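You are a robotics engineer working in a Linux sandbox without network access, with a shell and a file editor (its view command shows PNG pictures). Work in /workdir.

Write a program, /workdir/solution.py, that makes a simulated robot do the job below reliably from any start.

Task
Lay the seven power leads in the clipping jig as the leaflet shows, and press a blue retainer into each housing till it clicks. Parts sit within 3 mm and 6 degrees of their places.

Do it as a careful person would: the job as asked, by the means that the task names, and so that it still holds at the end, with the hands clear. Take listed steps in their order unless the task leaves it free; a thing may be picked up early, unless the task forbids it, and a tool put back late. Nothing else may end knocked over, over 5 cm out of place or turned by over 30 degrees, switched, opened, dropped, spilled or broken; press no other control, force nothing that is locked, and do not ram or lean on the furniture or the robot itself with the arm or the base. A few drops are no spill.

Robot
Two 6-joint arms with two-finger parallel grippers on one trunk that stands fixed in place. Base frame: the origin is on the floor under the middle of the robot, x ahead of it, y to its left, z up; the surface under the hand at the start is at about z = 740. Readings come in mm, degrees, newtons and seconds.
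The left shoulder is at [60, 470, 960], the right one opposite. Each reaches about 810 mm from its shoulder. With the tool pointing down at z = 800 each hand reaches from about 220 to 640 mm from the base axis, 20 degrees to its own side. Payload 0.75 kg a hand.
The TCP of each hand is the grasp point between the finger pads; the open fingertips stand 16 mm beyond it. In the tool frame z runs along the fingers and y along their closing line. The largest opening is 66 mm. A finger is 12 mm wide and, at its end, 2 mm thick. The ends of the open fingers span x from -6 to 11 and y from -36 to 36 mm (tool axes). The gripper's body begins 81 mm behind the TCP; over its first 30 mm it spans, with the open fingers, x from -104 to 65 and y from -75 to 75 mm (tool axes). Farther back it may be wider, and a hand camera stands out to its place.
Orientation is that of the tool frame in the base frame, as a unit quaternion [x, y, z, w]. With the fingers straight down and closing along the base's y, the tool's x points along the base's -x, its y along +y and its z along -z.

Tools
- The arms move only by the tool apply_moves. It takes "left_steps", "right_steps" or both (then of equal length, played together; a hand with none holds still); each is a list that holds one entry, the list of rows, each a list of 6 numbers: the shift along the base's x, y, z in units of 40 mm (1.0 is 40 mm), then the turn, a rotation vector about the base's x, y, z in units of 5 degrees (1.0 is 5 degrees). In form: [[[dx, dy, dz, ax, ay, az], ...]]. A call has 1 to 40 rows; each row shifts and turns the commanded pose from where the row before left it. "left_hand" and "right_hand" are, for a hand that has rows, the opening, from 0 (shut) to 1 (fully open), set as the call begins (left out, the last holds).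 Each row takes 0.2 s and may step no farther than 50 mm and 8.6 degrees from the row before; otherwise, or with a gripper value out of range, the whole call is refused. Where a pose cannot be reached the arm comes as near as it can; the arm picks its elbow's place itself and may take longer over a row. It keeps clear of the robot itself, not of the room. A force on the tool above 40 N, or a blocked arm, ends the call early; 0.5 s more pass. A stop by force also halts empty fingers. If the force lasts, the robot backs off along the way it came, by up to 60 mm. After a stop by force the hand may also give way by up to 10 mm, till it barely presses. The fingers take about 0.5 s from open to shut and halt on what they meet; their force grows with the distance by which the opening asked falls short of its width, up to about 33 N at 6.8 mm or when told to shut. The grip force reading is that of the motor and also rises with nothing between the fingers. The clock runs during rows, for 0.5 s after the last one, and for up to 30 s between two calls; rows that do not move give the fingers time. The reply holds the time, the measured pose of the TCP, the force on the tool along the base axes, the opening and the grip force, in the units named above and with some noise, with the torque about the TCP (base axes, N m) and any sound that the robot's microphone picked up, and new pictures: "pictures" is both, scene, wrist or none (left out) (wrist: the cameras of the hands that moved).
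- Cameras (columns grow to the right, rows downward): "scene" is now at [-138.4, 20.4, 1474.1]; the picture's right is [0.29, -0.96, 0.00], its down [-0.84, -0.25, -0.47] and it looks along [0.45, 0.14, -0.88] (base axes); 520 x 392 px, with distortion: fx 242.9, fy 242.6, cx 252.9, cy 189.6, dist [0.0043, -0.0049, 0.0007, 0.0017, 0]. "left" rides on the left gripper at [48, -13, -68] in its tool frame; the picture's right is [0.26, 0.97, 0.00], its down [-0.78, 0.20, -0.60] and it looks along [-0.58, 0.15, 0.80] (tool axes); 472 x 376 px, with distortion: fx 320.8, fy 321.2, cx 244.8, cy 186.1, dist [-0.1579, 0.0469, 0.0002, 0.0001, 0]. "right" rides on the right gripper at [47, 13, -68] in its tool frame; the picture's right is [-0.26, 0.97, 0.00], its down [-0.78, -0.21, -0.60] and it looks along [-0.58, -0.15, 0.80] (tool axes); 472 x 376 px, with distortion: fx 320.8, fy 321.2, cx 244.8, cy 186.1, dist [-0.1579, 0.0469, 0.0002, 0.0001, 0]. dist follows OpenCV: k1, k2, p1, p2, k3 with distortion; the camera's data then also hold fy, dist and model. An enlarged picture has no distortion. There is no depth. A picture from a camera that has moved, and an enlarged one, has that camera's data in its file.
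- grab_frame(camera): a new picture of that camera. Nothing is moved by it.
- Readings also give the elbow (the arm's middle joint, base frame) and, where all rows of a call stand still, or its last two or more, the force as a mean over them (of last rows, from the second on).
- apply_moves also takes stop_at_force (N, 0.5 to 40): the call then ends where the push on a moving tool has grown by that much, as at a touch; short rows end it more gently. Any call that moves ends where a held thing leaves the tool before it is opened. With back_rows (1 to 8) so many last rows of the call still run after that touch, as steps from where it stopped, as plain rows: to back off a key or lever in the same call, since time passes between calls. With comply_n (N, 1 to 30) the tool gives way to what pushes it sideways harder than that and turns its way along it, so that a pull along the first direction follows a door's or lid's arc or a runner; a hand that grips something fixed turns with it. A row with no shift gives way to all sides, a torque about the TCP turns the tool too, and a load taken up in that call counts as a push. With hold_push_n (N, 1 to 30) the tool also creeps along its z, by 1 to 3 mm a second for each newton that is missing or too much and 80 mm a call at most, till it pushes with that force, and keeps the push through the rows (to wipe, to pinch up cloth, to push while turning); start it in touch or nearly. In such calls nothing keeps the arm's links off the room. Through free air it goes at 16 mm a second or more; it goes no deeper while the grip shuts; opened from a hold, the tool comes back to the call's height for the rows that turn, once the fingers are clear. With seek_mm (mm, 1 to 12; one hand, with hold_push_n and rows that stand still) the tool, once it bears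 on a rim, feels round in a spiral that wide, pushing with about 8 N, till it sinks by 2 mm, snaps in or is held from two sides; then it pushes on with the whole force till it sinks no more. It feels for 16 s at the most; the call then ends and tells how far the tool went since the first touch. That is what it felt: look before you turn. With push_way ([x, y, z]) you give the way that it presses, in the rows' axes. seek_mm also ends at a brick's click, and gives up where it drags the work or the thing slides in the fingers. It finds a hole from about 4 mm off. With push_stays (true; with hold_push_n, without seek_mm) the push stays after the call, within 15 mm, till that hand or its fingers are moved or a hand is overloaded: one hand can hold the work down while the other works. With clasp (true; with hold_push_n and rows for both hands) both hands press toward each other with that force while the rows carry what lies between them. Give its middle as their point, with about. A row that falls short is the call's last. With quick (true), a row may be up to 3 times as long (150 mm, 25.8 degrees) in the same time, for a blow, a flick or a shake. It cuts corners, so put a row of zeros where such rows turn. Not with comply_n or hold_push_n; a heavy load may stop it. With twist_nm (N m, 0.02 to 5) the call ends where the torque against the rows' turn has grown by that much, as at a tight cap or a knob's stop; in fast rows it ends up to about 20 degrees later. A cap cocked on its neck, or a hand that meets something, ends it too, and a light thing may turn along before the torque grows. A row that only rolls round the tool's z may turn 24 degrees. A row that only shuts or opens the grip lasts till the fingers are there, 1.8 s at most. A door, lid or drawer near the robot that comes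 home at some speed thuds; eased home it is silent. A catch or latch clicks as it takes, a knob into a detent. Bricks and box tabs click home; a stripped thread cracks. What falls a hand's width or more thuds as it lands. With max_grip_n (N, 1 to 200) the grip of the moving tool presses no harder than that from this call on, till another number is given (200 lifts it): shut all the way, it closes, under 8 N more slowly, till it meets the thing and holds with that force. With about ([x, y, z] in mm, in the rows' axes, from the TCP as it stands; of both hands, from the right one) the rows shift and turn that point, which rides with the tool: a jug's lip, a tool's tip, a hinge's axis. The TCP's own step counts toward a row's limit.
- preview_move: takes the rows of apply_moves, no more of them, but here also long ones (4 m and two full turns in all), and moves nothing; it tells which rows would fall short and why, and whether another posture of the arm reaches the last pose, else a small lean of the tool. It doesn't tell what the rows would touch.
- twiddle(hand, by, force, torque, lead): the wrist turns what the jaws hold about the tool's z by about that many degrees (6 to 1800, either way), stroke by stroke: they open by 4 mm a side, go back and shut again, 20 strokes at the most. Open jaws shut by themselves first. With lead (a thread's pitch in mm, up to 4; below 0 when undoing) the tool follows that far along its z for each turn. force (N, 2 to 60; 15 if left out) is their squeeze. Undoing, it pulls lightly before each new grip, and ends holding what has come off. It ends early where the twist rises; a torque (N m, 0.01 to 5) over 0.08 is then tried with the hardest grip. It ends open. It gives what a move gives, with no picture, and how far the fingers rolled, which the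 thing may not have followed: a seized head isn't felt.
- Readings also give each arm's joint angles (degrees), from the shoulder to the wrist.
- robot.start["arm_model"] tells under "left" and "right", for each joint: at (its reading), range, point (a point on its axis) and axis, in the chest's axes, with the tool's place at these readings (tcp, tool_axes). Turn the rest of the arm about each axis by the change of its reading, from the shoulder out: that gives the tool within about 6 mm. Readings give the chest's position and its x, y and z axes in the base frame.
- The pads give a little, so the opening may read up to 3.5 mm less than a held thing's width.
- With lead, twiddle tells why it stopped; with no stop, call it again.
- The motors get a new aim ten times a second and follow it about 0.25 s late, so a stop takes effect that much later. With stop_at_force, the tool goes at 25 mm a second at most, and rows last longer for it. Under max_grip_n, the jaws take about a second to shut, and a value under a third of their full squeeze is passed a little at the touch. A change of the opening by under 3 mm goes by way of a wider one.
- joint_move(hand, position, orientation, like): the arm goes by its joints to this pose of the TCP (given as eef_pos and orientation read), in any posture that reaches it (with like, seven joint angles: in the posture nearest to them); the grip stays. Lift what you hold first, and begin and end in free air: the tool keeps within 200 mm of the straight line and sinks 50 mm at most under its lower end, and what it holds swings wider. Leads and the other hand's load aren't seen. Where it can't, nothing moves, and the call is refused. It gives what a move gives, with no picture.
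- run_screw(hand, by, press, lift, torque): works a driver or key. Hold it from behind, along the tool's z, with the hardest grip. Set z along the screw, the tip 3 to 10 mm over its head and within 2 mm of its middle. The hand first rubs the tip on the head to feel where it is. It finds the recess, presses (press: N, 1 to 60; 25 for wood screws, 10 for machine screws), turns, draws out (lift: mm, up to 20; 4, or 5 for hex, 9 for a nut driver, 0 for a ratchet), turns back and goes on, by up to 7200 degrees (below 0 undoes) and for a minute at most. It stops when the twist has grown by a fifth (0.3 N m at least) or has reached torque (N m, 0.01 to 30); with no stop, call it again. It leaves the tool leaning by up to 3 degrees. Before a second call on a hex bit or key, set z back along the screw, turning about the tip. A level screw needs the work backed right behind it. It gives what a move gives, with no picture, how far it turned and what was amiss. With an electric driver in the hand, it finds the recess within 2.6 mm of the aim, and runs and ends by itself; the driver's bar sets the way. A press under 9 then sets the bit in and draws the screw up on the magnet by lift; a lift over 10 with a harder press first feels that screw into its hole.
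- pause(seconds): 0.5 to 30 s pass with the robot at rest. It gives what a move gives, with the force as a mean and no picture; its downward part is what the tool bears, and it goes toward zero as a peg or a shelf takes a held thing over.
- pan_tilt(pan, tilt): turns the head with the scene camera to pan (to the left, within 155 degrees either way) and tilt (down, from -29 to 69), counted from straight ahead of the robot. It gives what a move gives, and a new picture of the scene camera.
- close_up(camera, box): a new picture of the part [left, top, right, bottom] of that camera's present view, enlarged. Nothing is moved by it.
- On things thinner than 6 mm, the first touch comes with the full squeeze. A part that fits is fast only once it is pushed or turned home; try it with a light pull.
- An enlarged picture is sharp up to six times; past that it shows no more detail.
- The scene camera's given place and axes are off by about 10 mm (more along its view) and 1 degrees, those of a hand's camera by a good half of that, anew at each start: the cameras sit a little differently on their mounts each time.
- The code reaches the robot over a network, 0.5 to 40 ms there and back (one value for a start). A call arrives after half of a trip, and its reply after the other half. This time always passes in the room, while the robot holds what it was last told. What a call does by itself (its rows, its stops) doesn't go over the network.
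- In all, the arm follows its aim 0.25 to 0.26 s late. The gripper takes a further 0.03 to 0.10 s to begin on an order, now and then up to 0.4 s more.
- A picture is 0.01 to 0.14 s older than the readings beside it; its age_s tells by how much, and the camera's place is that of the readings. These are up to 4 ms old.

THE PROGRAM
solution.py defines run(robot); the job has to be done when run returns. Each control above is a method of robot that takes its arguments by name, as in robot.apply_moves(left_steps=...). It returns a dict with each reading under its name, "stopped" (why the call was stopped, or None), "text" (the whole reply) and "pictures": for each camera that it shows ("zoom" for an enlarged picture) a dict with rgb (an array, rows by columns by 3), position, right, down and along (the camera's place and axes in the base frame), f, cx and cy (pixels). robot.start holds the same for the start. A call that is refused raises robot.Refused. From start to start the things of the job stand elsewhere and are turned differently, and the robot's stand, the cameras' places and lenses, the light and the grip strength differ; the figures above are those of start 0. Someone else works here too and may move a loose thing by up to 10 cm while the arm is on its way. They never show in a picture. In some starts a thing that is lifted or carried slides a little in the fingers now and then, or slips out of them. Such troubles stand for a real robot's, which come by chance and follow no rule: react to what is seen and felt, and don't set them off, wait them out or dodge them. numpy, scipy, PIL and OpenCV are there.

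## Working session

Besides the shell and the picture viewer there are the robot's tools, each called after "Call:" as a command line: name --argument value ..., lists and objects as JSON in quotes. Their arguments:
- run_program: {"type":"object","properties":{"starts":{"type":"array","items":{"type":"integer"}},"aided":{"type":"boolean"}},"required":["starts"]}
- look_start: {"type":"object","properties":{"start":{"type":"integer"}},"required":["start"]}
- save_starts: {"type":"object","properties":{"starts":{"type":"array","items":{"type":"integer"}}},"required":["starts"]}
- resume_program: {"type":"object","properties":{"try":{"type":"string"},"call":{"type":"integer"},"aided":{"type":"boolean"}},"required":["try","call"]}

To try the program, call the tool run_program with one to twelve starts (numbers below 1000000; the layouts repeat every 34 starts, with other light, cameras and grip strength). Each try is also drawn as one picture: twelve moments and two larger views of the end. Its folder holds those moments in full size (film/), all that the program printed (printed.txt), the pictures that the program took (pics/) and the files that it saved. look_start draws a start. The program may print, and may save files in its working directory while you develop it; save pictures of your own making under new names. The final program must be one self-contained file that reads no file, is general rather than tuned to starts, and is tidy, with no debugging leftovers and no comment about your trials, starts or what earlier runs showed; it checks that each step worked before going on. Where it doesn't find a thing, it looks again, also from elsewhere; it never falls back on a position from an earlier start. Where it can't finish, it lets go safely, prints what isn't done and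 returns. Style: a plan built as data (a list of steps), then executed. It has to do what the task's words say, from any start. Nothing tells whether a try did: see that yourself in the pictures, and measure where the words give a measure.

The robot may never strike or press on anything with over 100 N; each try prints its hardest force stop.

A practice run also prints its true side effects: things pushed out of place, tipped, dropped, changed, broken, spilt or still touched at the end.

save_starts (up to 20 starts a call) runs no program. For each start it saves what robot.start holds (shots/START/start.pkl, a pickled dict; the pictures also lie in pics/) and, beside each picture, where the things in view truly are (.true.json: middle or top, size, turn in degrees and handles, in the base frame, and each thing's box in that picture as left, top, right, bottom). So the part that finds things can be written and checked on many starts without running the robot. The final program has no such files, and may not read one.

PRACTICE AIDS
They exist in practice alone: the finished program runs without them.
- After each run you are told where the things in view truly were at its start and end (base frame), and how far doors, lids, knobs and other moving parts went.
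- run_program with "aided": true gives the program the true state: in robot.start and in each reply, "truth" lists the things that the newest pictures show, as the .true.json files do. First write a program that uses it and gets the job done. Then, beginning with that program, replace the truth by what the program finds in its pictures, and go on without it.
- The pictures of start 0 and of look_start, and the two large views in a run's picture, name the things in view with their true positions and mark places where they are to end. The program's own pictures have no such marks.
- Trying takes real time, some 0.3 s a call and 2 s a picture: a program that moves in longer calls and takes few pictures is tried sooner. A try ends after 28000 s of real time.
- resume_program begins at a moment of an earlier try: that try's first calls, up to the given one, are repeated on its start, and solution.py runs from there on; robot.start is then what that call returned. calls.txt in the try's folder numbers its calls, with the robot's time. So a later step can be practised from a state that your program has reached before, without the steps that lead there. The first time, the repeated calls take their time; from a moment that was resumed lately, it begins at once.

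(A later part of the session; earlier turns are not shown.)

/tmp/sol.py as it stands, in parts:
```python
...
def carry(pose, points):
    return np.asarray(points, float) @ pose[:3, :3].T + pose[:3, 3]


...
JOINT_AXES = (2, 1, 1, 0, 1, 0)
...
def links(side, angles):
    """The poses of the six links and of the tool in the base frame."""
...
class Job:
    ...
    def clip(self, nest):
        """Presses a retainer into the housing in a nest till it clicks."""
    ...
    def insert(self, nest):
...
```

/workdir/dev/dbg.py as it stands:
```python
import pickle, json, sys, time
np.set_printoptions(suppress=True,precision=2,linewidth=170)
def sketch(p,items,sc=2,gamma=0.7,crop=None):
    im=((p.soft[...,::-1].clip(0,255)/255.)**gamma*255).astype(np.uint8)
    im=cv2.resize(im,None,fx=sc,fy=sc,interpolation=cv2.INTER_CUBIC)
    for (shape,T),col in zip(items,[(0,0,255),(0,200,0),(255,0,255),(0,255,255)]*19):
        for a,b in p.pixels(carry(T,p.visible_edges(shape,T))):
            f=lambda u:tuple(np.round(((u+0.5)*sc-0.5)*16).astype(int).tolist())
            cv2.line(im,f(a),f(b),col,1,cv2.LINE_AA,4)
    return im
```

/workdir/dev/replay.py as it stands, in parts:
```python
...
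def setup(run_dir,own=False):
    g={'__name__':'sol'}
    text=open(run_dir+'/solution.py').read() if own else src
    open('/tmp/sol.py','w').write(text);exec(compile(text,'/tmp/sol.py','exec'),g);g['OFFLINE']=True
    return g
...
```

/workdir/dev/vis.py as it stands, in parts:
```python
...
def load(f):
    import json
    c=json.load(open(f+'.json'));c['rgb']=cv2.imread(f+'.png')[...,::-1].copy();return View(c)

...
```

Call:
run_program --starts '[5,6,0,13]'

```text
start 5: the program ran to its end; ended at 1159 s after 1242 calls; force stops 8, the hardest at 46 N; side effects: retainer is still touched; picture: runs/016_start5/film.png
truly, at the start (base frame, mm): power lead middle [445.0, 333.0, 750.0], turned -90.0 degrees; power lead middle [393.0, 411.0, 750.0], turned -57.0 degrees; power lead middle [511.0, 403.0, 750.0], turned -80.0 degrees; power lead middle [473.0, -34.0, 750.0], turned -99.0 degrees; power lead middle [575.0, -44.0, 750.0], turned -66.0 degrees; power lead middle [659.0, -88.0, 750.0], turned -64.0 degrees; power lead middle [452.0, -160.0, 750.0], turned -91.0 degrees; power lead retainer middle [311.0, 197.0, 754.0], turned -85.0 degrees; power lead retainer middle [312.0, 158.0, 754.0], turned -89.0 degrees; power lead retainer middle [313.0, 117.0, 754.0], turned -85.0 degrees; power lead retainer middle [314.0, 78.0, 754.0], turned -88.0 degrees; power lead retainer middle [315.0, 37.0, 754.0], turned -85.0 degrees; power lead retainer middle [317.0, -3.0, 754.0], turned -86.0 degrees; power lead retainer middle [318.0, -41.0, 754.0], turned -94.0 degrees; pink lead small plug middle [401.0, 514.0, 746.0], turned -90.0 degrees; pink lead large plug middle [450.0, 544.0, 747.0], turned -90.0 degrees
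truly, at the end (base frame, mm): power lead middle [526.0, 185.0, 759.0], turned -91.0 degrees; power lead middle [526.0, 265.0, 758.0], turned -89.0 degrees; power lead middle [527.0, 225.0, 758.0], turned -91.0 degrees; power lead middle [526.0, 145.0, 759.0], turned -88.0 degrees; power lead middle [527.0, 105.0, 758.0], turned -90.0 degrees; power lead middle [526.0, 65.0, 759.0], turned -91.0 degrees; power lead middle [485.0, 85.0, 761.0], turned -115.0 degrees; power lead retainer middle [330.0, 195.0, 754.0], turned -84.0 degrees; power lead retainer middle [383.0, 169.0, 772.0], turned -132.0 degrees; power lead retainer middle [356.0, 138.0, 744.0], turned 27.0 degrees; power lead retainer middle [332.0, 76.0, 754.0], turned -88.0 degrees; power lead retainer middle [357.0, 43.0, 744.0], turned -87.0 degrees; power lead retainer middle [506.0, 44.0, 754.0], turned 134.0 degrees; retainer rest middle [331.0, 77.0, 745.0], turned -88.0 degrees; fuse rack middle [530.0, -608.0, 751.0], turned -90.0 degrees; leaflet middle [733.0, 210.0, 873.0], turned -94.0 degrees
n a row can; nothing moved
1125.8 recover call 928
1125.8   !! refused apply_moves row 1 steps farther than a row can; nothing moved
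1125.8   !! refused apply_moves row 1 steps farther than a row can; nothing moved
make_way: row 1 steps farther than a row can; nothing moved
1125.8 recover call 928
1125.8   !! refused apply_moves row 1 steps farther than a row can; nothing moved
1125.8   !! refused apply_moves row 1 steps farther than a row can; nothing moved
make_way: row 1 steps farther than a row can; nothing moved
1125.8 recover call 928
1125.8   !! refused apply_moves row 1 steps farther than a row can; nothing moved
1125.8   !! refused apply_moves row 1 steps farther than a row can; nothing moved
make_way: row 1 steps farther than a row can; nothing moved
1125.8 recover call 928
1125.8   !! refused apply_moves row 1 steps farther than a row can; nothing moved
not done: nest 1 from the right lacks its retainer
not done: nest 2 from the right lacks its retainer
not done: nest 3 from the right lacks its lead and retainer
not done: nest 4 from the right lacks its retainer
not done: nest 5 from the right lacks its retainer
not done: nest 6 from the right lacks its retainer
not done: nest 7 from the right lacks its retainer
1125.8 left errors [-1.04 -3.72  0.48 -0.02  0.18 -0.12 -0.32  0.43 -0.02 -0.01 -1.55  4.85  0.02  0.23 -0.01  0.14  2.76 -1.11 -1.39  0.02 -0.79  0.38] 
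lags [-0.2   0.2   0.3   1.8   0.    0.8  -0.15  0.15 -0.1   0.2  -0.1   0.1 ]
1125.8 right errors [ -2.11 -11.08  -0.64  -0.03  -0.12  -0.45  -1.43  -0.19  -0.1    1.29   2.13  -2.55  -0.1   -0.21   0.15  -0.97   4.74   3.01   6.83   1.01  -1.93  -0.2 ] 
lags [-0.2   0.2   0.3   1.8   0.    0.8  -0.15  0.15 -0.1   0.2  -0.1   0.1 ]
1125.8 END {-3: 1, -2: 1, -1: 0, 0: 1, 1: 1, 2: 1, 3: 1} calls 928

start 6: the program ran to its end; ended at 558 s after 610 calls; force stops 2, the hardest at 40 N; side effects: none; picture: runs/016_start6/film.png
truly, at the start (base frame, mm): power lead middle [546.0, 207.0, 750.0], turned -92.0 degrees; power lead middle [381.0, 318.0, 750.0], turned -110.0 degrees; power lead middle [571.0, 335.0, 750.0], turned -114.0 degrees; power lead middle [500.0, -122.0, 750.0], turned -68.0 degrees; power lead middle [449.0, -199.0, 750.0], turned -77.0 degrees; power lead middle [588.0, -196.0, 750.0], turned -75.0 degrees; power lead middle [461.0, -275.0, 750.0], turned -89.0 degrees; power lead retainer middle [331.0, 90.0, 754.0], turned -95.0 degrees; power lead retainer middle [325.0, 51.0, 754.0], turned -100.0 degrees; power lead retainer middle [319.0, 11.0, 754.0], turned -96.0 degrees; power lead retainer middle [313.0, -28.0, 754.0], turned -99.0 degrees; power lead retainer middle [307.0, -68.0, 754.0], turned -96.0 degrees; power lead retainer middle [301.0, -107.0, 754.0], turned -97.0 degrees; power lead retainer middle [295.0, -146.0, 754.0], turned -105.0 degrees; retainer rest middle [313.0, -28.0, 745.0], turned -99.0 degrees; pink lead small plug middle [401.0, 414.0, 746.0], turned -90.0 degrees
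truly, at the end (base frame, mm): power lead middle [527.0, 85.0, 758.0], turned -90.0 degrees; power lead middle [527.0, 125.0, 758.0], turned -90.0 degrees; power lead middle [526.0, 165.0, 758.0], turned -88.0 degrees; power lead middle [526.0, 45.0, 758.0], turned -91.0 degrees; power lead middle [488.0, -18.0, 760.0], turned 157.0 degrees; power lead middle [526.0, -35.0, 758.0], turned -88.0 degrees; power lead middle [527.0, -75.0, 758.0], turned -91.0 degrees; power lead retainer middle [327.0, 79.0, 754.0], turned -96.0 degrees; power lead retainer middle [321.0, 40.0, 754.0], turned -101.0 degrees; power lead retainer middle [314.0, 0.0, 754.0], turned -97.0 degrees; power lead retainer middle [309.0, -48.0, 754.0], turned -97.0 degrees; power lead retainer middle [270.0, -42.0, 744.0], turned 97.0 degrees; power lead retainer middle [507.0, -41.0, 756.0], turned -50.0 degrees; power lead retainer middle [522.0, -75.0, 758.0], turned -91.0 degrees; retainer rest middle [308.0, -39.0, 745.0], turned -99.0 degrees; fuse rack middle [530.0, -708.0, 751.0], turned -90.0 degrees
hing moved
inspect: row 1 steps farther than a row can; nothing moved
 552.9 recover call 455
 552.9 inspect -3 call 455
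 552.9   !! refused apply_moves row 1 steps farther than a row can; nothing moved
inspect: row 1 steps farther than a row can; nothing moved
 552.9 recover call 455
 552.9   !! refused apply_moves row 1 steps farther than a row can; nothing moved
make_way: row 1 steps farther than a row can; nothing moved
 552.9 recover call 455
 552.9   !! refused apply_moves row 1 steps farther than a row can; nothing moved
make_way: row 1 steps farther than a row can; nothing moved
 552.9 recover call 455
 552.9   !! refused apply_moves row 1 steps farther than a row can; nothing moved
make_way: row 1 steps farther than a row can; nothing moved
 552.9 recover call 455
 552.9   !! refused apply_moves row 1 steps farther than a row can; nothing moved
make_way: row 1 steps farther than a row can; nothing moved
 552.9 recover call 455
not done: nest 2 from the right lacks its lead and retainer
not done: nest 3 from the right lacks its retainer
not done: nest 4 from the right lacks its retainer
not done: nest 5 from the right lacks its retainer
not done: nest 6 from the right lacks its retainer
not done: nest 7 from the right lacks its retainer
 552.9 left errors [13.31  3.04 -0.24  0.11 -0.07 -0.22  0.32  0.3  -0.42 -0.79  3.22  2.7   0.12  0.1   0.03 -0.09  3.57 -0.5   0.54  0.51 -0.2   0.22] 
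lags [-0.2   0.2   0.3   1.8   0.    0.8  -0.15  0.15 -0.1   0.2  -0.1   0.1 ]
 552.9 right errors [-2.74  2.66 -0.2  -0.01 -0.   -0.2  -0.13  0.29 -0.43  0.45 -0.5  -2.62  0.19  0.13  0.12  0.13  1.31  0.05  1.13  0.12 -0.03 -0.22] 
lags [-0.2   0.2   0.3   1.8   0.    0.8  -0.15  0.15 -0.1   0.2  -0.1   0.1 ]
 552.9 END {-3: 3, -2: 0, -1: 1, 0: 1, 1: 1, 2: 1, 3: 1} calls 455

start 0: the program ran to its end; ended at 2326 s after 2271 calls; force stops 14, the hardest at 46 N; side effects: power lead is still touched; picture: runs/016_start0/film.png
truly, at the start (base frame, mm): power lead middle [525.0, 306.0, 750.0], turned -87.0 degrees; power lead middle [467.0, 411.0, 750.0], turned -92.0 degrees; power lead middle [602.0, 449.0, 750.0], turned -121.0 degrees; power lead middle [545.0, -40.0, 750.0], turned -95.0 degrees; power lead middle [532.0, -86.0, 750.0], turned -99.0 degrees; power lead middle [661.0, -152.0, 750.0], turned -108.0 degrees; power lead middle [536.0, -165.0, 750.0], turned -83.0 degrees; power lead retainer middle [406.0, 211.0, 754.0], turned -98.0 degrees; power lead retainer middle [398.0, 172.0, 754.0], turned -102.0 degrees; power lead retainer middle [390.0, 132.0, 754.0], turned -99.0 degrees; power lead retainer middle [383.0, 94.0, 754.0], turned -101.0 degrees; power lead retainer middle [375.0, 54.0, 754.0], turned -99.0 degrees; power lead retainer middle [367.0, 15.0, 754.0], turned -100.0 degrees; power lead retainer middle [359.0, -23.0, 754.0], turned -107.0 degrees; retainer rest middle [382.0, 94.0, 745.0], turned -101.0 degrees; pink lead small plug middle [451.0, 514.0, 746.0], turned -90.0 degrees
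truly, at the end (base frame, mm): power lead middle [567.0, 188.0, 763.0], turned -89.0 degrees; power lead middle [596.0, 223.0, 769.0], turned -89.0 degrees; power lead middle [576.0, 266.0, 758.0], turned -90.0 degrees; power lead middle [432.0, 79.0, 760.0], turned -79.0 degrees; power lead middle [576.0, 145.0, 759.0], turned -90.0 degrees; power lead middle [576.0, 105.0, 759.0], turned -90.0 degrees; power lead middle [576.0, 65.0, 759.0], turned -92.0 degrees; power lead retainer middle [576.0, 225.0, 758.0], turned -89.0 degrees; power lead retainer middle [448.0, 58.0, 752.0], turned -75.0 degrees; power lead retainer middle [571.0, 145.0, 759.0], turned -90.0 degrees; power lead retainer middle [542.0, 83.0, 752.0], turned -97.0 degrees; power lead retainer middle [333.0, 132.0, 744.0], turned -38.0 degrees; retainer rest middle [421.0, 102.0, 745.0], turned -90.0 degrees; fuse rack middle [580.0, -608.0, 751.0], turned -90.0 degrees; leaflet middle [815.0, 174.0, 873.0], turned -109.0 degrees
all 2233
2325.2 inspect -3 call 2233
2325.2   !! refused apply_moves row 1 steps farther than a row can; nothing moved
inspect: row 1 steps farther than a row can; nothing moved
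2325.2 recover call 2233
2325.2   !! refused apply_moves row 1 steps farther than a row can; nothing moved
make_way: row 1 steps farther than a row can; nothing moved
2325.2 recover call 2233
2325.2   !! refused apply_moves row 1 steps farther than a row can; nothing moved
make_way: row 1 steps farther than a row can; nothing moved
2325.2 recover call 2233
2325.2   !! refused apply_moves row 1 steps farther than a row can; nothing moved
make_way: row 1 steps farther than a row can; nothing moved
2325.2 recover call 2233
2325.2   !! refused apply_moves row 1 steps farther than a row can; nothing moved
make_way: row 1 steps farther than a row can; nothing moved
2325.2 recover call 2233
not done: nest 1 from the right lacks its retainer
not done: nest 2 from the right lacks its retainer
not done: nest 3 from the right lacks its lead and retainer
not done: nest 4 from the right lacks its lead and retainer
not done: nest 5 from the right lacks its lead and retainer
not done: nest 6 from the right lacks its lead and retainer
not done: nest 7 from the right lacks its retainer
2325.2 left errors [19.74 -6.85 -1.08 -0.    0.11 -0.57 -0.73  0.27 -0.07  2.79  1.82  2.71 -0.12  0.16  0.33  0.06  1.73 -0.37 -0.03 -0.07  0.39  0.16] 
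lags [-0.2   0.2   0.3   1.8   0.    0.8  -0.15  0.15 -0.1   0.2  -0.1   0.1 ]
2325.2 right errors [ 4.9   8.51 -0.52 -0.03 -0.05 -0.25 -0.22  0.36  0.05 -3.57  0.23  1.33 -0.01  0.05  0.3  -0.25 -1.25 -2.24  1.77 -0.   -0.22  0.09] 
lags [-0.2   0.2   0.3   1.8   0.    0.8  -0.15  0.15 -0.1   0.2  -0.1   0.1 ]
2325.2 END {-3: 1, -2: 1, -1: 0, 0: 0, 1: 0, 2: 0, 3: 2} calls 2233

start 13: the program ran to its end; ended at 508 s after 634 calls; force stops 0; side effects: none; picture: runs/016_start13/film.png
truly, at the start (base frame, mm): power lead middle [442.0, 236.0, 750.0], turned -87.0 degrees; power lead middle [491.0, 280.0, 750.0], turned -98.0 degrees; power lead middle [394.0, 324.0, 750.0], turned -88.0 degrees; power lead middle [602.0, -71.0, 750.0], turned -59.0 degrees; power lead middle [405.0, -168.0, 750.0], turned -108.0 degrees; power lead middle [481.0, -231.0, 750.0], turned -118.0 degrees; power lead middle [376.0, -275.0, 750.0], turned -102.0 degrees; power lead retainer middle [234.0, 196.0, 754.0], turned -79.0 degrees; power lead retainer middle [238.0, 157.0, 754.0], turned -84.0 degrees; power lead retainer middle [243.0, 117.0, 754.0], turned -80.0 degrees; power lead retainer middle [248.0, 78.0, 754.0], turned -83.0 degrees; power lead retainer middle [253.0, 37.0, 754.0], turned -80.0 degrees; power lead retainer middle [258.0, -2.0, 754.0], turned -81.0 degrees; power lead retainer middle [262.0, -40.0, 754.0], turned -89.0 degrees; retainer rest middle [248.0, 78.0, 745.0], turned -83.0 degrees; pink lead small plug middle [351.0, 414.0, 746.0], turned -90.0 degrees
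truly, at the end (base frame, mm): power lead middle [477.0, 85.0, 758.0], turned -90.0 degrees; power lead middle [477.0, 125.0, 758.0], turned -90.0 degrees; power lead middle [477.0, 165.0, 758.0], turned -90.0 degrees; power lead middle [476.0, 45.0, 758.0], turned -90.0 degrees; power lead middle [477.0, 5.0, 758.0], turned -90.0 degrees; power lead middle [477.0, -35.0, 758.0], turned -89.0 degrees; power lead middle [477.0, -75.0, 758.0], turned -90.0 degrees; power lead retainer middle [253.0, 37.0, 754.0], turned -80.0 degrees; power lead retainer middle [258.0, -2.0, 754.0], turned -81.0 degrees; power lead retainer middle [262.0, -40.0, 754.0], turned -89.0 degrees; retainer rest middle [248.0, 78.0, 745.0], turned -83.0 degrees; pink test lead middle [298.0, 432.0, 743.0]; fuse rack middle [480.0, -708.0, 751.0], turned -90.0 degrees; pink lead large plug middle [400.0, 444.0, 747.0], turned -90.0 degrees; orange test lead middle [298.0, 511.0, 743.0]
an a row can; nothing moved
 505.0 recover call 483
 505.0 inspect -3 call 483
 505.0   !! refused apply_moves row 1 steps farther than a row can; nothing moved
inspect: row 1 steps farther than a row can; nothing moved
 505.0 recover call 483
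 505.0   !! refused apply_moves row 1 steps farther than a row can; nothing moved
make_way: row 1 steps farther than a row can; nothing moved
 505.0 recover call 483
 505.0   !! refused apply_moves row 1 steps farther than a row can; nothing moved
make_way: row 1 steps farther than a row can; nothing moved
 505.0 recover call 483
 505.0   !! refused apply_moves row 1 steps farther than a row can; nothing moved
make_way: row 1 steps farther than a row can; nothing moved
 505.0 recover call 483
 505.0   !! refused apply_moves row 1 steps farther than a row can; nothing moved
make_way: row 1 steps farther than a row can; nothing moved
 505.0 recover call 483
not done: nest 1 from the right lacks its retainer
not done: nest 2 from the right lacks its retainer
not done: nest 3 from the right lacks its retainer
not done: nest 4 from the right lacks its retainer
not done: nest 5 from the right lacks its retainer
not done: nest 6 from the right lacks its retainer
not done: nest 7 from the right lacks its retainer
 505.0 left errors [-8.02  4.19  0.05  0.02 -0.01  0.05 -0.02 -0.03  0.5  -0.73 -0.68  0.82  0.07  0.11  0.09  0.26  1.97  0.98 -1.31 -0.21  0.07  0.05] 
lags [-0.2   0.2   0.3   1.8   0.    0.8  -0.15  0.15 -0.1   0.2  -0.1   0.1 ]
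 505.0 right errors [-4.81  1.38  0.01 -0.04 -0.05 -0.36 -0.37 -0.06  0.41  1.87  0.8   0.13  0.01  0.17  0.2  -0.13  0.3   0.69  0.36  0.28 -0.36  0.  ] 
lags [-0.2   0.2   0.3   1.8   0.    0.8  -0.15  0.15 -0.1   0.2  -0.1   0.1 ]
 505.0 END {-3: 1, -2: 1, -1: 1, 0: 1, 1: 1, 2: 1, 3: 1} calls 483
```

```bash
cd /workdir; cat > dev/ev.sh <<'E'
#!/bin/bash
# events of a run: ev.sh DIR [max lines]
grep -E '^[a-z_]+: |!!|approach|examined|END|Trace|Error|not done' $1/printed.txt | grep -v 'heard snap' | cut -c1-170 | head -${2:-40}
E
chmod +x dev/ev.sh; for s in 13 6; do echo == $s; dev/ev.sh runs/016_start$s 32; done
```

```text
== 13
  35.4 approach left lead [-120.  278.   -6.    0.    0.    2.] cost 1.9 grasp [  0. -30.   0.] skew 0 end [-36. 120.   0.   0.   0.   0.]  stretch 274 436 call 39
  65.1 examined 3 1
  65.1 approach left lead [-22. 235.  -6.   0.   0.  -7.] cost 1.3 grasp [  0. -25.   0.] skew 0 end [-36.  80.   0.   0.   0.   0.]  stretch 388 476 call 62
  94.7 examined 2 1
  94.7 approach left lead [-71. 189.  -6.   0.   0.   4.] cost 0.0 grasp [  0. -25.   0.] skew 0 end [-36.  40.   0.   0.   0.   0.]  stretch 380 505 call 85
 126.7 examined 1 1
 126.7 approach right lead [-137. -318.   -6.    0.    0.  -15.] cost 0.0 grasp [  0. -25.   0.] skew 0 end [ -36. -120.    0.    0.    0.    0.]  stretch 315 512 call 11
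 158.4 examined -3 1
 158.4 approach right lead [  89. -119.   -6.    0.    0.   28.] cost 5.6 grasp [  0. -40.   0.] skew 0 end [-36.   0.   0.   0.   0.   0.]  stretch 536 586 call 135
 190.4 examined 0 1
 190.4 approach right lead [ -31. -273.   -6.    0.    0.  -28.] cost 0.0 grasp [  0. -25.   0.] skew 0 end [-36. -80.   0.   0.   0.   0.]  stretch 440 543 call 159
 219.5 examined -2 1
 219.5 approach right lead [-108. -211.   -6.    0.    0.  -17.] cost 0.0 grasp [  0. -25.   0.] skew 0 end [-36. -40.   0.   0.   0.   0.]  stretch 417 576 call 181
 247.6 examined -1 1
 247.6 approach right retainer [-245.  -86.    4.    0.    0.    0.] cost 0.0 grasp [  0. -30.   0.] skew 0 end [ -36. -120.    6.    0.    0.    0.]  stretch 438 493 cal
 253.2 approach right retainer [-263.  -84.   27.   -0.   37.   -0.] cost 0.0 grasp [  0. -30.   0.] skew 0 end [ -36. -120.    6.    0.    0.    0.]  stretch 480 493 cal
 258.2 approach right retainer [-244.  -88.   -6.    0.    0.    1.] cost 0.0 grasp [  0. -30.   0.] skew 0 end [ -36. -120.    6.    0.    0.    0.]  stretch 435 493 cal
 261.8   !! right hand out of reach, approached as far as the arm can row 3 (row 3: the arm would meet the robot's body; short by 4.0 mm and 0.0 degrees)
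clip: the retainer is not where it was seen
 266.9 approach right retainer [-245.  -86.    4.    0.    0.    0.] cost 0.0 grasp [  0. -30.   0.] skew 0 end [ -36. -120.    6.    0.    0.    0.]  stretch 438 493 cal
clip: the retainer is not where it was seen
 277.4 approach right retainer [-245.  -86.    4.    0.    0.    0.] cost 0.0 grasp [  0. -30.   0.] skew 0 end [ -36. -120.    6.    0.    0.    0.]  stretch 438 493 cal
clip: the retainer is not where it was seen
 287.9 approach right retainer [-245.  -86.    4.    0.    0.    0.] cost 0.0 grasp [  0. -30.   0.] skew 0 end [ -36. -120.    6.    0.    0.    0.]  stretch 438 493 cal
clip: the retainer is not where it was seen
 298.4 approach right retainer [-250.  -47.    4.    0.    0.    5.] cost 0.0 grasp [  0. -30.   0.] skew 0 end [-36. -80.   6.   0.   0.   0.]  stretch 466 526 call 259
clip: the retainer is not where it was seen
 308.9 approach right retainer [-250.  -47.    4.    0.    0.    5.] cost 0.0 grasp [  0. -30.   0.] skew 0 end [-36. -80.   6.   0.   0.   0.]  stretch 466 526 call 271
clip: the retainer is not where it was seen
 319.5 approach right retainer [-250.  -47.    4.    0.    0.    5.] cost 0.0 grasp [  0. -30.   0.] skew 0 end [-36. -80.   6.   0.   0.   0.]  stretch 466 526 call 283
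clip: the retainer is not where it was seen
 330.1 approach right retainer [-250.  -47.    4.    0.    0.    5.] cost 0.0 grasp [  0. -30.   0.] skew 0 end [-36. -80.   6.   0.   0.   0.]  stretch 466 526 call 295
== 6
  35.9 approach left lead [  9. 291.  -6.   0.   0. -24.] cost 0.1 grasp [  0. -25.   0.] skew 0 end [-36. 120.   0.   0.   0.   0.]  stretch 436 482 call 39
  67.0 examined 3 1
  67.0 approach left lead [-183.  273.   -6.    0.    0.  -19.] cost 3.0 grasp [  0. -35.   0.] skew 0 end [-36.  80.   0.   0.   0.   0.]  stretch 231 485 call 62
  99.9 examined 2 1
  99.9 approach left lead [-18. 161.  -6.   0.   0.   0.] cost 0.0 grasp [  0. -25.   0.] skew 0 end [-36.  40.   0.   0.   0.   0.]  stretch 472 536 call 85
 128.9 examined 1 1
 128.9 approach right lead [-103. -319.   -6.    0.    0.    0.] cost 0.3 grasp [  0. -25.   0.] skew 0 end [ -36. -120.    0.    0.    0.    0.]  stretch 372 551 call 10
 162.5 examined -3 1
 162.5 approach right lead [ -64. -170.   -6.    0.    0.   17.] cost 19.1 grasp [  0. -50.   0.] skew 0 end [-36.  -0.   1.   3.   0.   1.]  stretch 420 593 call 135
 189.2   !! right hand out of reach, approached as far as the arm can row 2 (row 2: joint 2 at its end (1 is at the shoulder); short by 4.0 mm and 0.0 degrees)
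 204.2 examined 0 1
 204.2 approach right lead [  25. -242.   -6.    0.    0.   11.] cost 0.0 grasp [  0. -25.   0.] skew 0 end [-36. -80.   0.   0.   0.   0.]  stretch 514 579 call 169
lay: the lead is not between the fingers
 220.6 approach right lead [  27. -245.   -6.    0.    0.    9.] cost 0.1 grasp [  0. -25.   0.] skew 0 end [-36. -80.   0.   0.   0.   0.]  stretch 516 579 call 188
 255.2 examined -2 1
 255.2 approach right lead [-115. -245.   -6.    0.    0.   11.] cost 4.5 grasp [  0. -40.   0.] skew 0 end [-36. -40.   0.   0.   0.   0.]  stretch 358 582 call 215
 286.5 examined -1 1
 286.5 approach right retainer [-263. -190.    4.    0.    0.  -17.] cost 0.0 grasp [  0. -30.   0.] skew 0 end [ -36. -120.    6.    0.    0.    0.]  stretch 382 530 cal
 322.1 examined -3 2
 340.6 examined -3 3
 340.6 approach right retainer [-257. -152.    4.    0.    0.  -10.] cost 0.0 grasp [  0. -30.   0.] skew 0 end [-36. -80.   6.   0.   0.   0.]  stretch 406 560 call 281
 393.3   !! stops so far 1, the hardest at 40 N
 393.3   !! stopped in row 8 (right hand) the force on the tool passed its limit at 40 N (the readings are from after the stop); the commanded pose is now the measured on
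 393.3   !! stopped stopped in row 8 (right hand): the force on the tool passed its limit at 40 N (the readings are from after the stop); the commanded pose is now the me
clip: the right hand was stopped: stopped in row 8 (right hand): the force on the tool passed its limit at 40 N (the readings are from after the stop); the commanded pose
 394.7   !! stops so far 1, the hardest at 40 N
 396.8   !! stops so far 1, the hardest at 40 N
 398.9   !! stops so far 1, the hardest at 40 N
 398.9 examined -2 0
clip: no retainer has clicked home in nest -2
clip: no retainer has clicked home in nest -2
clip: no retainer has clicked home in nest -2
```

```bash
cd /workdir; awk '$1>=247 && $1<=267' runs/016_start13/printed.txt | cut -c1-200; echo; awk '$1>=286 && $1<=394' runs/016_start6/printed.txt | cut -c1-170
```

```text
 247.6    fit#77 call 203 jig sup 0.84/412 d [-0.1   0.24  0.35 -0.01 -0.03  0.04] chi 1.4
 247.6    fit#78 call 203 hou sup 0.93/117 d [ 0.13  0.31  0.5  -0.14  0.01  0.14] chi 0.5
 247.6    fit#79 call 203 ret sup 0.41/22 d [ 8.29  0.02  0.07  0.03  0.28 -0.23] chi 2.1
 247.6 examined -1 1
 247.6 clip -3 call 203
 247.6 insert -3 call 203
 247.6 approach right retainer [-245.  -86.    4.    0.    0.    0.] cost 0.0 grasp [  0. -30.   0.] skew 0 end [ -36. -120.    6.    0.    0.    0.]  stretch 438 493 call 203
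 250.3   mv r tip [-47.  -42.3  75.7] err [-0.21 -0.25 -4.32] F [ 1.  1. -5.] w 49.9
 253.2   mv r tip [-273.7  -85.2   49.5] err [-0.62  0.41  2.8 ] F [0. 0. 3.] w 53.1
 253.2    sight retainer
 253.2    fit#80 call 207 ret sup 0.61/36 d [-17.96   1.53  22.87  -0.15  37.09  -0.01] chi 7.1
 253.2    spotted [-262.56  -84.04   26.87   -0.15   37.09   -0.01] False
 253.2 approach right retainer [-263.  -84.   27.   -0.   37.   -0.] cost 0.0 grasp [  0. -30.   0.] skew 0 end [ -36. -120.    6.    0.    0.    0.]  stretch 480 493 call 207
 255.3   mv r tip [-275.   -84.5   82.6] err [-1.25  0.63  2.62] F [ 0.  2. -6.] w 53.1
 258.2   mv r tip [-259.3  -84.9   78.5] err [ 0.22 -0.97  0.35] F [ 0.  2. -5.] w 53.1
 258.2    sight retainer 0.76(-245,-87,0) 0.64(-250,-50,13)
 258.2    fit#81 call 211 ret sup 0.96/72 d [ 0.68 -0.58 -6.29 -3.94 -1.47  0.52] chi 1.2
 258.2    fit#82 call 211 ret sup 0.49/77 d [10.59 -1.23 -3.41  0.76  3.51 -6.84] chi 2.6
 258.2    fit#83 call 211 ret sup 0.91/78 d [-0.42  0.52  0.55  0.08 -0.04  0.27] chi 0.4
 258.2    seen [-243.52  -88.13   -5.98    0.01   -0.04    0.83]
 258.2    spotted [-243.52  -88.13   -5.98    0.      0.      0.83] False
 258.2 approach right retainer [-244.  -88.   -6.    0.    0.    1.] cost 0.0 grasp [  0. -30.   0.] skew 0 end [ -36. -120.    6.    0.    0.    0.]  stretch 435 493 call 211
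 261.8   !! right hand out of reach, approached as far as the arm can row 3 (row 3: the arm would meet the robot's body; short by 4.0 mm and 0.0 degrees)
 261.8   mv r tip [-273.4  -89.9   45.7] err [-1.35 -1.33  8.95] F [0. 1. 3.] w 53.1
 261.8    sight retainer
 261.8    fit#84 call 214 ret sup 0.40/89 d [-7.34  0.09  0.84  2.96 -5.01 -0.9 ] chi 2.1
 261.8 recover call 214
 261.8 clip -3 call 214
 261.8 insert -3 call 214
 261.8 survey call 214
 263.5   mv r tip [-274.3  -90.2   86.5] err [-0.99 -0.34  6.46] F [ 1.  2. -4.] w 53.1
 266.9    sight lead 0.96(-35,121,0) 0.94(-36,-1,0) 0.94(-35,-121,0) 0.94(-35,80,0) 0.93(-35,40,-2) 0.93(-35,-40,2) 0.93(-35,-80,0)
 266.9    sight retainer 0.77(-259,32,10) 0.76(-254,-8,9) 0.74(-264,71,13) 0.74(-250,-47,5) 0.74(-269,111,9) 0.73(-245,-86,0) 0.72(-274,150,13)
 266.9 approach right retainer [-245.  -86.    4.    0.    0.    0.] cost 0.0 grasp [  0. -30.   0.] skew 0 end [ -36. -120.    6.    0.    0.    0.]  stretch 438 493 call 223

 286.5    fit#84 call 238 jig sup 0.78/411 d [-0.4  -0.2  -0.12 -0.06  0.03  0.01] chi 1.3
 286.5    fit#85 call 238 hou sup 0.87/117 d [-0.65  0.34  0.47 -0.29 -0.23 -1.77] chi 1.1
 286.5    fit#86 call 238 ret sup 0.55/22 d [ 6.35 -0.21  0.19  0.2   0.94  0.39] chi 1.8
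 286.5 examined -1 1
 286.5 clip -3 call 238
 286.5 insert -3 call 238
 286.5 approach right retainer [-263. -190.    4.    0.    0.  -17.] cost 0.0 grasp [  0. -30.   0.] skew 0 end [ -36. -120.    6.    0.    0.    0.]  stretch 382 530 cal
 289.1   mv r tip [-54.9 -40.1  75.5] err [ 0.12 -1.47 -4.5 ] F [ 2.  2. -5.] w 50.0
 292.6   mv r tip [-290.2 -179.2   51.3] err [0.15 2.41 4.59] F [0. 2. 3.] w 52.9
 292.6    sight retainer 0.67(-255,-154,-6)
 292.6    fit#87 call 242 ret sup 0.94/84 d [ 3.52 -2.23 -2.07 -1.28 -1.07  1.02] chi 1.0
 292.6    fit#88 call 242 ret sup 0.85/84 d [ 0.33  0.07 -0.59 -0.08  0.02  0.04] chi 0.6
 292.6    seen [-262.01 -191.93    3.97   -0.04   -0.02  -15.92]
 292.6    spotted [-262.01 -191.93    3.97    0.      0.    -15.92] True
 294.4   mv r tip [-279.7 -183.9   34.3] err [0.13 3.01 4.92] F [0. 2. 3.] w 28.9
 296.4   mv r tip [-267.9 -188.6   12.1] err [-0.12  1.65  3.45] F [-3. -6.  3.] w 28.9
 297.3   mv r tip [-267.9 -190.3    9.1] err [-0.15 -0.05  1.38] F [-2. -4.  2.] w 28.9
 297.3    fit#89 call 246 ret sup 0.85/81 d [ 1.56 -0.07 -0.06 -0.11 -0.05  0.6 ] chi 1.1
 297.3    seen [-261.36 -192.01    3.96   -0.04    0.05  -15.36]
 298.2   mv r tip [-267.2 -189.4    8.5] err [-0.11  1.    0.8 ] F [-2. -5.  4.] w 28.9
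 301.4   mv r tip [-266.  -187.2   36.5] err [0.73 1.6  4.12] F [ 2.  6. -5.] w 18.9 held [-260.1 -189.7   31.9    0.8   -0.1  -15.4]
 301.4    fit#90 call 250 ret sup 0.80/51 d [ 0.68  0.69 -0.17 -0.43  1.63  0.53] chi 0.8
 305.2   mv r tip [ -93.4 -122.    29.2] err [-1.19 -2.3  -3.29] F [-6. -7.  3.] w 18.9 held [ -86.2 -122.3   24.7   -0.5    0.3    0. ]
 305.2    fit#91 call 252 jig sup 0.76/115 d [-0.33 -0.12  1.65 -0.18 -0.19  0.27] chi 2.1
 305.2    fit#92 call 252 ret sup 0.78/51 d [-0.88  0.39  0.43 -0.53 -0.08 -0.98] chi 0.6
 307.7   mv r tip [ -63.2 -121.8   10.5] err [-0.38 -1.56 -0.85] F [-7. -7.  3.] w 18.9 held [ -56.9 -121.6    6.4   -0.3    0.1   -0. ]
 307.7    fit#93 call 254 jig sup 0.84/96 d [-0.33  0.01  0.01  0.04  0.05 -0.12] chi 0.9
 307.7    fit#94 call 254 ret sup 0.66/53 d [ 0.94  2.37 -0.51 -1.04 -0.5   0.09] chi 2.4
 307.7    fit#95 call 254 hou sup 0.73/60 d [-0.35  0.16 -0.12  0.08  0.02 -0.35] chi 1.1
 307.7    seen [ -36.77 -119.83   -0.04    0.01   -0.01   -0.34]
 309.1   mv r tip [ -57.8 -123.1   10.5] err [ 0.43 -0.39 -0.63] F [ 7.  9. -6.] w 18.9 held [ -50.6 -120.4    5.9    0.     0.     0.1]
 309.8   mv r tip [ -58.2 -122.8   10.6] err [ 0.01 -0.07 -0.5 ] F [ 6.  6. -5.] w 18.9 held [ -51.  -120.1    6.     0.     0.1    0.1]
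 311.4   mv r tip [ -52.5 -121.8    9.7] err [-2.78  0.93 -1.42] F [-8. -7.  4.] w 18.9 held [ -45.3 -119.1    5.1   -0.2    0.1    0.2]
 312.9   mv r tip [ -46.7 -121.    10.5] err [-3.    1.66 -0.58] F [-7. -7.  3.] w 18.9 held [ -39.5 -118.3    5.9   -0.1    0.     0.4]
 314.0   mv r tip [ -44.4 -120.7   10.1] err [-2.71  2.01 -0.96] F [-8. -8.  2.] w 18.9 held [ -37.2 -118.     5.5   -0.2   -0.1    0.4]
 315.2   mv r tip [ -42.6 -120.8   10.3] err [-2.92  1.87 -0.77] F [-8. -8.  2.] w 18.9 held [ -35.4 -118.1    5.7   -0.1    0.     0.3]
 316.3   mv r tip [ -41.9 -120.2    9.5] err [-4.24  2.55 -1.54] F [-10.  -8.   3.] w 18.9 held [ -34.8 -117.4    4.9   -0.2    0.2    0.3]
 317.6   mv r tip [ -41.8 -119.     9. ] err [-6.14  3.71 -2.04] F [-12. -10.   5.] w 18.9 held [ -34.7 -116.2    4.4   -0.1    0.3    0.3]
 321.1   mv r tip [ -56.6 -126.    43.9] err [-1.    0.42 -0.48] F [ 8.  9. -4.] w 34.0
 322.1    fit#96 call 266 jig sup 0.80/217 d [-0.13  0.42  0.13  0.13  0.06 -0.03] chi 1.1
 322.1    fit#97 call 266 hou sup 0.86/87 d [-0.72 -0.23  0.39 -0.06 -0.3   0.6 ] chi 0.7
 322.1    fit#98 call 266 ret sup 0.76/41 d [-3.08 -0.16 -0.13  0.17 -0.71  0.19] chi 1.0
 322.1 examined -3 2
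 322.1 press -3 call 266
 324.3   mv r tip [ -57.4 -126.3   78.4] err [-0.38 -0.27 -1.6 ] F [ 1.  2. -6.] w 50.0
 326.7   mv r tip [ -69.7 -119.1   37.8] err [-0.25  0.87  0.28] F [0. 1. 3.] w 50.0
 326.7    fit#99 call 270 jig sup 0.77/221 d [ 0.02  0.21  0.01  0.08  0.03 -0.02] chi 0.6
 330.4   mv r tip [ -64.1 -119.5   10. ] err [1.39 0.49 1.49] F [-5. -6.  4.] w 0.0
 331.1   mv r tip [ -61.  -121.4    7.7] err [ 0.47 -1.38  0.2 ] F [-5. -8.  2.] w 0.0
 331.8   mv r tip [ -61.5 -120.1    7.7] err [-0.04 -0.07  0.16] F [-6. -7.  3.] w 0.0
 333.8   mv r tip [ -51.8 -118.3    6. ] err [-2.29  1.72 -1.53] F [-7. -7.  3.] w 0.0
 334.9   mv r tip [ -51.2 -117.8    5.5] err [-3.78  2.22 -2.01] F [-8. -9.  3.] w 0.0
 336.2   !! heard snap
 336.2   mv r tip [ -50.3 -116.7    5.5] err [-4.82  3.29 -2.01] F [-4.  0. -4.] w 0.0
 337.6   mv r tip [ -50.3 -116.6    6.1] err [-6.86  3.45 -1.43] F [-7. -2. -0.] w 0.0
 339.7   mv r tip [ -69.7 -118.9   41.6] err [-0.21  1.09 -0.97] F [ 7.  8. -5.] w 0.0
 340.6    fit#100 call 281 jig sup 0.77/222 d [ 0.07  0.1   0.02  0.03  0.01 -0.01] chi 0.5
 340.6    fit#101 call 281 hou sup 0.78/82 d [-0.31  0.46  0.45 -0.15 -0.09 -0.97] chi 0.8
 340.6    fit#102 call 281 ret sup 0.90/31 d [ 0.1  -0.15 -0.03  0.1  -0.58  0.11] chi 0.5
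 340.6 examined -3 3
 340.6 clip -2 call 281
 340.6 insert -2 call 281
 340.6 approach right retainer [-257. -152.    4.    0.    0.  -10.] cost 0.0 grasp [  0. -30.   0.] skew 0 end [-36. -80.   6.   0.   0.   0.]  stretch 406 560 call 281
 343.1   mv r tip [ -70.7 -119.6   79.1] err [-0.05  0.18 -0.86] F [ 0.  0. -6.] w 49.7
 345.9   mv r tip [-285.2 -146.1   48.1] err [-0.01  0.56  1.43] F [1. 2. 2.] w 52.7
 345.9    sight retainer 0.71(-249,-114,-2) 0.59(-255,-154,-13)
 345.9    fit#103 call 285 ret sup 0.96/84 d [ 1.35 -0.4  -2.64 -1.59 -1.51  4.61] chi 1.1
 345.9    fit#104 call 285 ret sup 0.96/84 d [ 3.98 -1.92 -2.54 -1.35 -1.19  1.75] chi 1.0
 345.9    fit#105 call 285 ret sup 0.82/84 d [-0.09  0.05 -0.4  -0.03  0.04  0.85] chi 0.5
 345.9    spotted [-253.36 -154.25    1.36   -1.75   -1.32   -8.39] True
 348.0   mv r tip [-271.9 -148.6   27.9] err [0.26 2.16 1.6 ] F [-2. -5.  3.] w 28.6
 349.9   mv r tip [-259.2 -151.1    7.3] err [0.19 2.18 1.4 ] F [-3. -4.  4.] w 28.6
 350.8   mv r tip [-259.  -151.3    6.9] err [0.35 1.95 1.99] F [0. 0. 4.] w 28.9
 351.5   mv r tip [-259.  -151.5    6.8] err [0.38 1.77 1.87] F [0. 1. 6.] w 28.9
 352.2   mv r tip [-259.1 -152.     6.9] err [0.28 1.28 2.  ] F [0. 3. 6.] w 28.6
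 353.0   mv r tip [-259.  -151.9    6.8] err [0.33 1.39 1.89] F [0. 2. 8.] w 28.6
 353.7   mv r tip [-258.9 -151.8    6.7] err [0.42 1.46 1.74] F [ 1.  4. 10.] w 28.6
 354.4   mv r tip [-259.  -152.     6.6] err [0.38 1.24 1.62] F [ 1.  4. 12.] w 28.6
 354.4    fit#106 call 294 ret sup 0.90/78 d [-0.34 -0.62  0.95  0.97  1.17  0.47] chi 0.9
 354.4    seen [-253.75 -154.6     2.15   -0.68   -0.21   -7.91]
 355.2   mv r tip [-259.7 -155.3    6.8] err [ 0.04 -1.56  0.92] F [ 3.  8. -5.] w 28.6
 356.0   mv r tip [-258.8 -154.     6.1] err [ 0.9  -0.23  0.31] F [-1. -3. 15.] w 27.8
 359.2   mv r tip [-260.7 -155.1   29.2] err [-1.53 -1.93 -2.66] F [ 2.  6. -5.] w 18.9 held [-255.6 -155.7   25.2   -1.3    0.1   -7.4]
 359.2    fit#107 call 299 ret sup 0.75/52 d [-0.68 -0.11  0.43  1.53  1.62 -1.45] chi 0.7
 363.0   mv r tip [-91.1 -83.4  21.6] err [-1.56 -3.42 -9.85] F [ -6. -10.   2.] w 18.9 held [-86.6 -83.5  18.1  -0.9   0.8  -0.4]
 363.0    fit#108 call 301 jig sup 0.86/115 d [ 0.2  -0.36 -0.61 -0.11  0.03  0.05] chi 0.6
 363.0    fit#109 call 301 ret sup 0.88/56 d [-0.8   0.25  0.84  0.4  -2.03 -0.62] chi 0.6
 365.6   mv r tip [-61.7 -80.9   5.2] err [-1.63 -0.62 -4.88] F [-7. -8.  5.] w 18.9 held [-58.1 -80.6   2.4  -0.5   0.2   0.3]
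 365.6    fit#110 call 303 jig sup 0.88/69 d [ 0.21  0.02 -0.44  0.05  0.02 -0.03] chi 1.3
 365.6    fit#111 call 303 ret sup 0.84/55 d [ 0.07 -0.    0.07  0.01 -1.01  0.68] chi 0.2
 365.6    fit#112 call 303 hou sup 0.54/85 d [-0.5  -0.08 -0.07  0.04  0.02  0.18] chi 1.0
 365.6    seen [-36.85 -80.05  -0.03  -0.    -0.02   0.21]
 367.5   mv r tip [-57.8 -79.    6.4] err [-3.21  1.28 -2.81] F [ -9. -10.   3.] w 18.9 held [-54.2 -78.7   3.7  -0.1   0.2   0.5]
 368.6   mv r tip [-51.5 -81.5  11.6] err [ 3.14 -1.27  2.35] F [ 1. -1. -3.] w 18.9 held [-47.9 -81.3   8.8  -0.   -0.   -0.2]
 369.6   mv r tip [-55.8 -78.6   9.3] err [-1.18  1.64  0.01] F [ 8. 10. -4.] w 18.9 held [-52.2 -78.4   6.5  -0.   -0.    0.1]
 370.3   mv r tip [-53.3 -81.9   8.4] err [ 1.3  -1.61 -0.87] F [ 8. 10. -4.] w 18.9 held [-49.7 -81.6   5.6  -0.    0.1   0. ]
 371.1   mv r tip [-55.4 -80.1   9.1] err [-0.78  0.17 -0.16] F [-2. -2. -3.] w 18.9 held [-51.8 -79.8   6.3  -0.1   0.1  -0. ]
 372.6   mv r tip [-50.4 -79.1   6.8] err [-4.24  1.17 -2.42] F [-13. -14.   7.] w 18.9 held [-46.7 -78.8   4.1   0.    0.1   0.1]
 373.9   mv r tip [-49.9 -78.9   6.5] err [-6.76  1.33 -2.77] F [-18. -17.   9.] w 18.9 held [-46.3 -78.7   3.7  -0.3   0.5  -0. ]
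 375.7   mv r tip [-60.9 -81.4   7.5] err [-0.73 -1.12 -2.5 ] F [ 7.  8. -5.] w 18.9 held [-57.2 -81.1   4.8  -0.3   0.1   0. ]
 375.7    fit#113 call 312 jig sup 0.85/80 d [-0.17  0.26 -0.03  0.03  0.03  0.  ] chi 0.9
 375.7    fit#114 call 312 ret sup 0.82/55 d [-0.02  0.04  0.1   0.5   0.12  0.71] chi 0.3
 375.7    fit#115 call 312 hou sup 0.55/78 d [ 0.13 -0.23  0.04  0.01 -0.05 -0.78] chi 1.0
 375.7    seen [-36.38 -80.22   0.02   0.01  -0.03  -0.78]
 377.0   mv r tip [-55.  -81.    6.9] err [-0.43 -0.81 -2.25] F [ -8. -10.   4.] w 18.9 held [-51.4 -80.8   4.2  -0.1   0.3   0.2]
 377.7   mv r tip [-54.  -80.    9.4] err [0.58 0.2  0.22] F [ 6.  8. -6.] w 18.9 held [-50.4 -79.8   6.7   0.3   0.   -0.1]
 379.1   mv r tip [-50.2 -79.3   7.1] err [-4.06  0.91 -2.04] F [-12. -13.   3.] w 18.9 held [-46.6 -79.1   4.4  -0.1   0.5   0. ]
 380.4   mv r tip [-49.9 -79.    6.7] err [-6.82  1.18 -2.46] F [-18. -16.   6.] w 18.9 held [-46.3 -78.8   4.   -0.3   0.6   0.1]
 382.1   mv r tip [-59.9 -79.8   8.9] err [ 0.24  0.39 -1.04] F [11. 14. -5.] w 18.9 held [-56.3 -79.6   6.3  -0.    0.1   0.1]
 382.1    fit#116 call 318 jig sup 0.81/75 d [ 0.12 -0.28 -0.17 -0.04 -0.   -0.02] chi 0.9
 382.1    fit#117 call 318 ret sup 0.71/56 d [ 0.56  0.36  0.45 -0.25 -6.79  0.14] chi 1.0
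 382.1    fit#118 call 318 hou sup 0.58/79 d [ 0.07 -0.05  0.02 -0.01 -0.03  0.24] chi 0.3
 382.1    seen [-36.45 -80.04   0.01  -0.    -0.02   0.23]
 383.7   mv r tip [-54.9 -81.4   8.1] err [-0.01 -0.84 -1.05] F [-10. -12.   3.] w 18.9 held [-51.  -80.9   5.5  -0.3  -0.2  -0.2]
 384.4   mv r tip [-54.2 -80.7   9.3] err [ 0.65 -0.12  0.14] F [-0. -1. -4.] w 18.9 held [-50.4 -80.1   6.6   0.1   0.   -0.1]
 385.8   mv r tip [-49.8 -78.9   7.9] err [-3.4   1.71 -1.24] F [-13. -14.   5.] w 18.9 held [-45.9 -78.3   5.3   0.2   0.1   0. ]
 387.3   mv r tip [-49.5 -78.7   7.6] err [-9.12  1.86 -1.51] F [-22. -21.   9.] w 18.9 held [-45.7 -78.2   4.9  -0.6   1.   -0. ]
 389.0   mv r tip [-48.8 -78.4   7.7] err [-10.42   2.17  -1.41] F [-25. -23.  11.] w 18.9 held [-45.  -77.9   5.   -1.1   1.2   0. ]
 391.0   mv r tip [-48.6 -78.    7.2] err [-12.23   2.59  -1.97] F [-18. -14.  11.] w 18.9 held [-44.8 -77.5   4.4  -1.3   1.3  -0. ]
 393.3   !! stops so far 1, the hardest at 40 N
 393.3   !! stopped in row 8 (right hand) the force on the tool passed its limit at 40 N (the readings are from after the stop); the commanded pose is now the measured on
 393.3   !! stopped stopped in row 8 (right hand): the force on the tool passed its limit at 40 N (the readings are from after the stop); the commanded pose is now the me
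 393.3 recover call 325
```

```bash
cd /workdir; cat > dev/lagplot.py <<'E'
import sys,pickle,numpy as np,cv2
sys.path.insert(0,'/workdir/dev')
import replay
g=replay.setup('',False);globals().update({k:g[k] for k in ('links','carry','JOINT_AXES')})
def levers(side,q):
    P=links(side,q);w=carry(P[5],(100,0,0))
    return np.array([np.cross(w-P[j][:3,3],(0,0,-1))@P[j][:3,JOINT_AXES[j]] for j in range(6)])
runs=[('016_start13','left',250),('016_start6','right',345),('016_start5','left',300),('016_start0','left',300)]
W,H=310,230
M=np.full((len(runs)*H,6*W,3),255,np.uint8)
for r,(run,side,tmax) in enumerate(runs):
    mv=[m for m in pickle.load(open(f'runs/{run}/moves.pkl','rb')) if m[0]==side and m[1]<tmax and m[9] in('glide','approach','pick','let_go')]
    for j in range(6):
        pts=[(levers(side,m[6])[j] if j not in(0,5) else m[6][j],m[6][j]-m[7][j],m[5][j],abs(m[6][j]-m[2][j])) for m in mv if m[5][j]>=0]
        a=np.array(pts);x0,x1=a[:,0].min(),a[:,0].max();y0,y1=-1.5,3 
        if j not in(1,2): y0,y1=-1.5,1.5
        for yy in np.arange(-1.5,3.1,0.5):
            v=int(r*H+H-(yy-y0)/(y1-y0)*H)
            if r*H<=v<(r+1)*H: cv2.line(M,(j*W,v),(j*W+W-10,v),(0,0,0) if yy==0 else (220,220,220))
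        for x,y,w,d in pts:
            cv2.circle(M,(int(j*W+5+(x-x0)/(x1-x0)*(W-20)),int(r*H+H-(np.clip(y,y0,y1)-y0)/(y1-y0)*H)),3 if d>1 else 2,(0,0,255) if w else (255,0,0),-1 if d>0.15 else 1)
        cv2.putText(M,'%s %s j%d %.0f..%.0f'%(run[4:],side,j,x0,x1),(j*W+3,r*H+12),0,0.45,(0,0,0))
cv2.imwrite('/tmp/m.png',M)
E
python3 dev/lagplot.py
```

```text
(no output)
```

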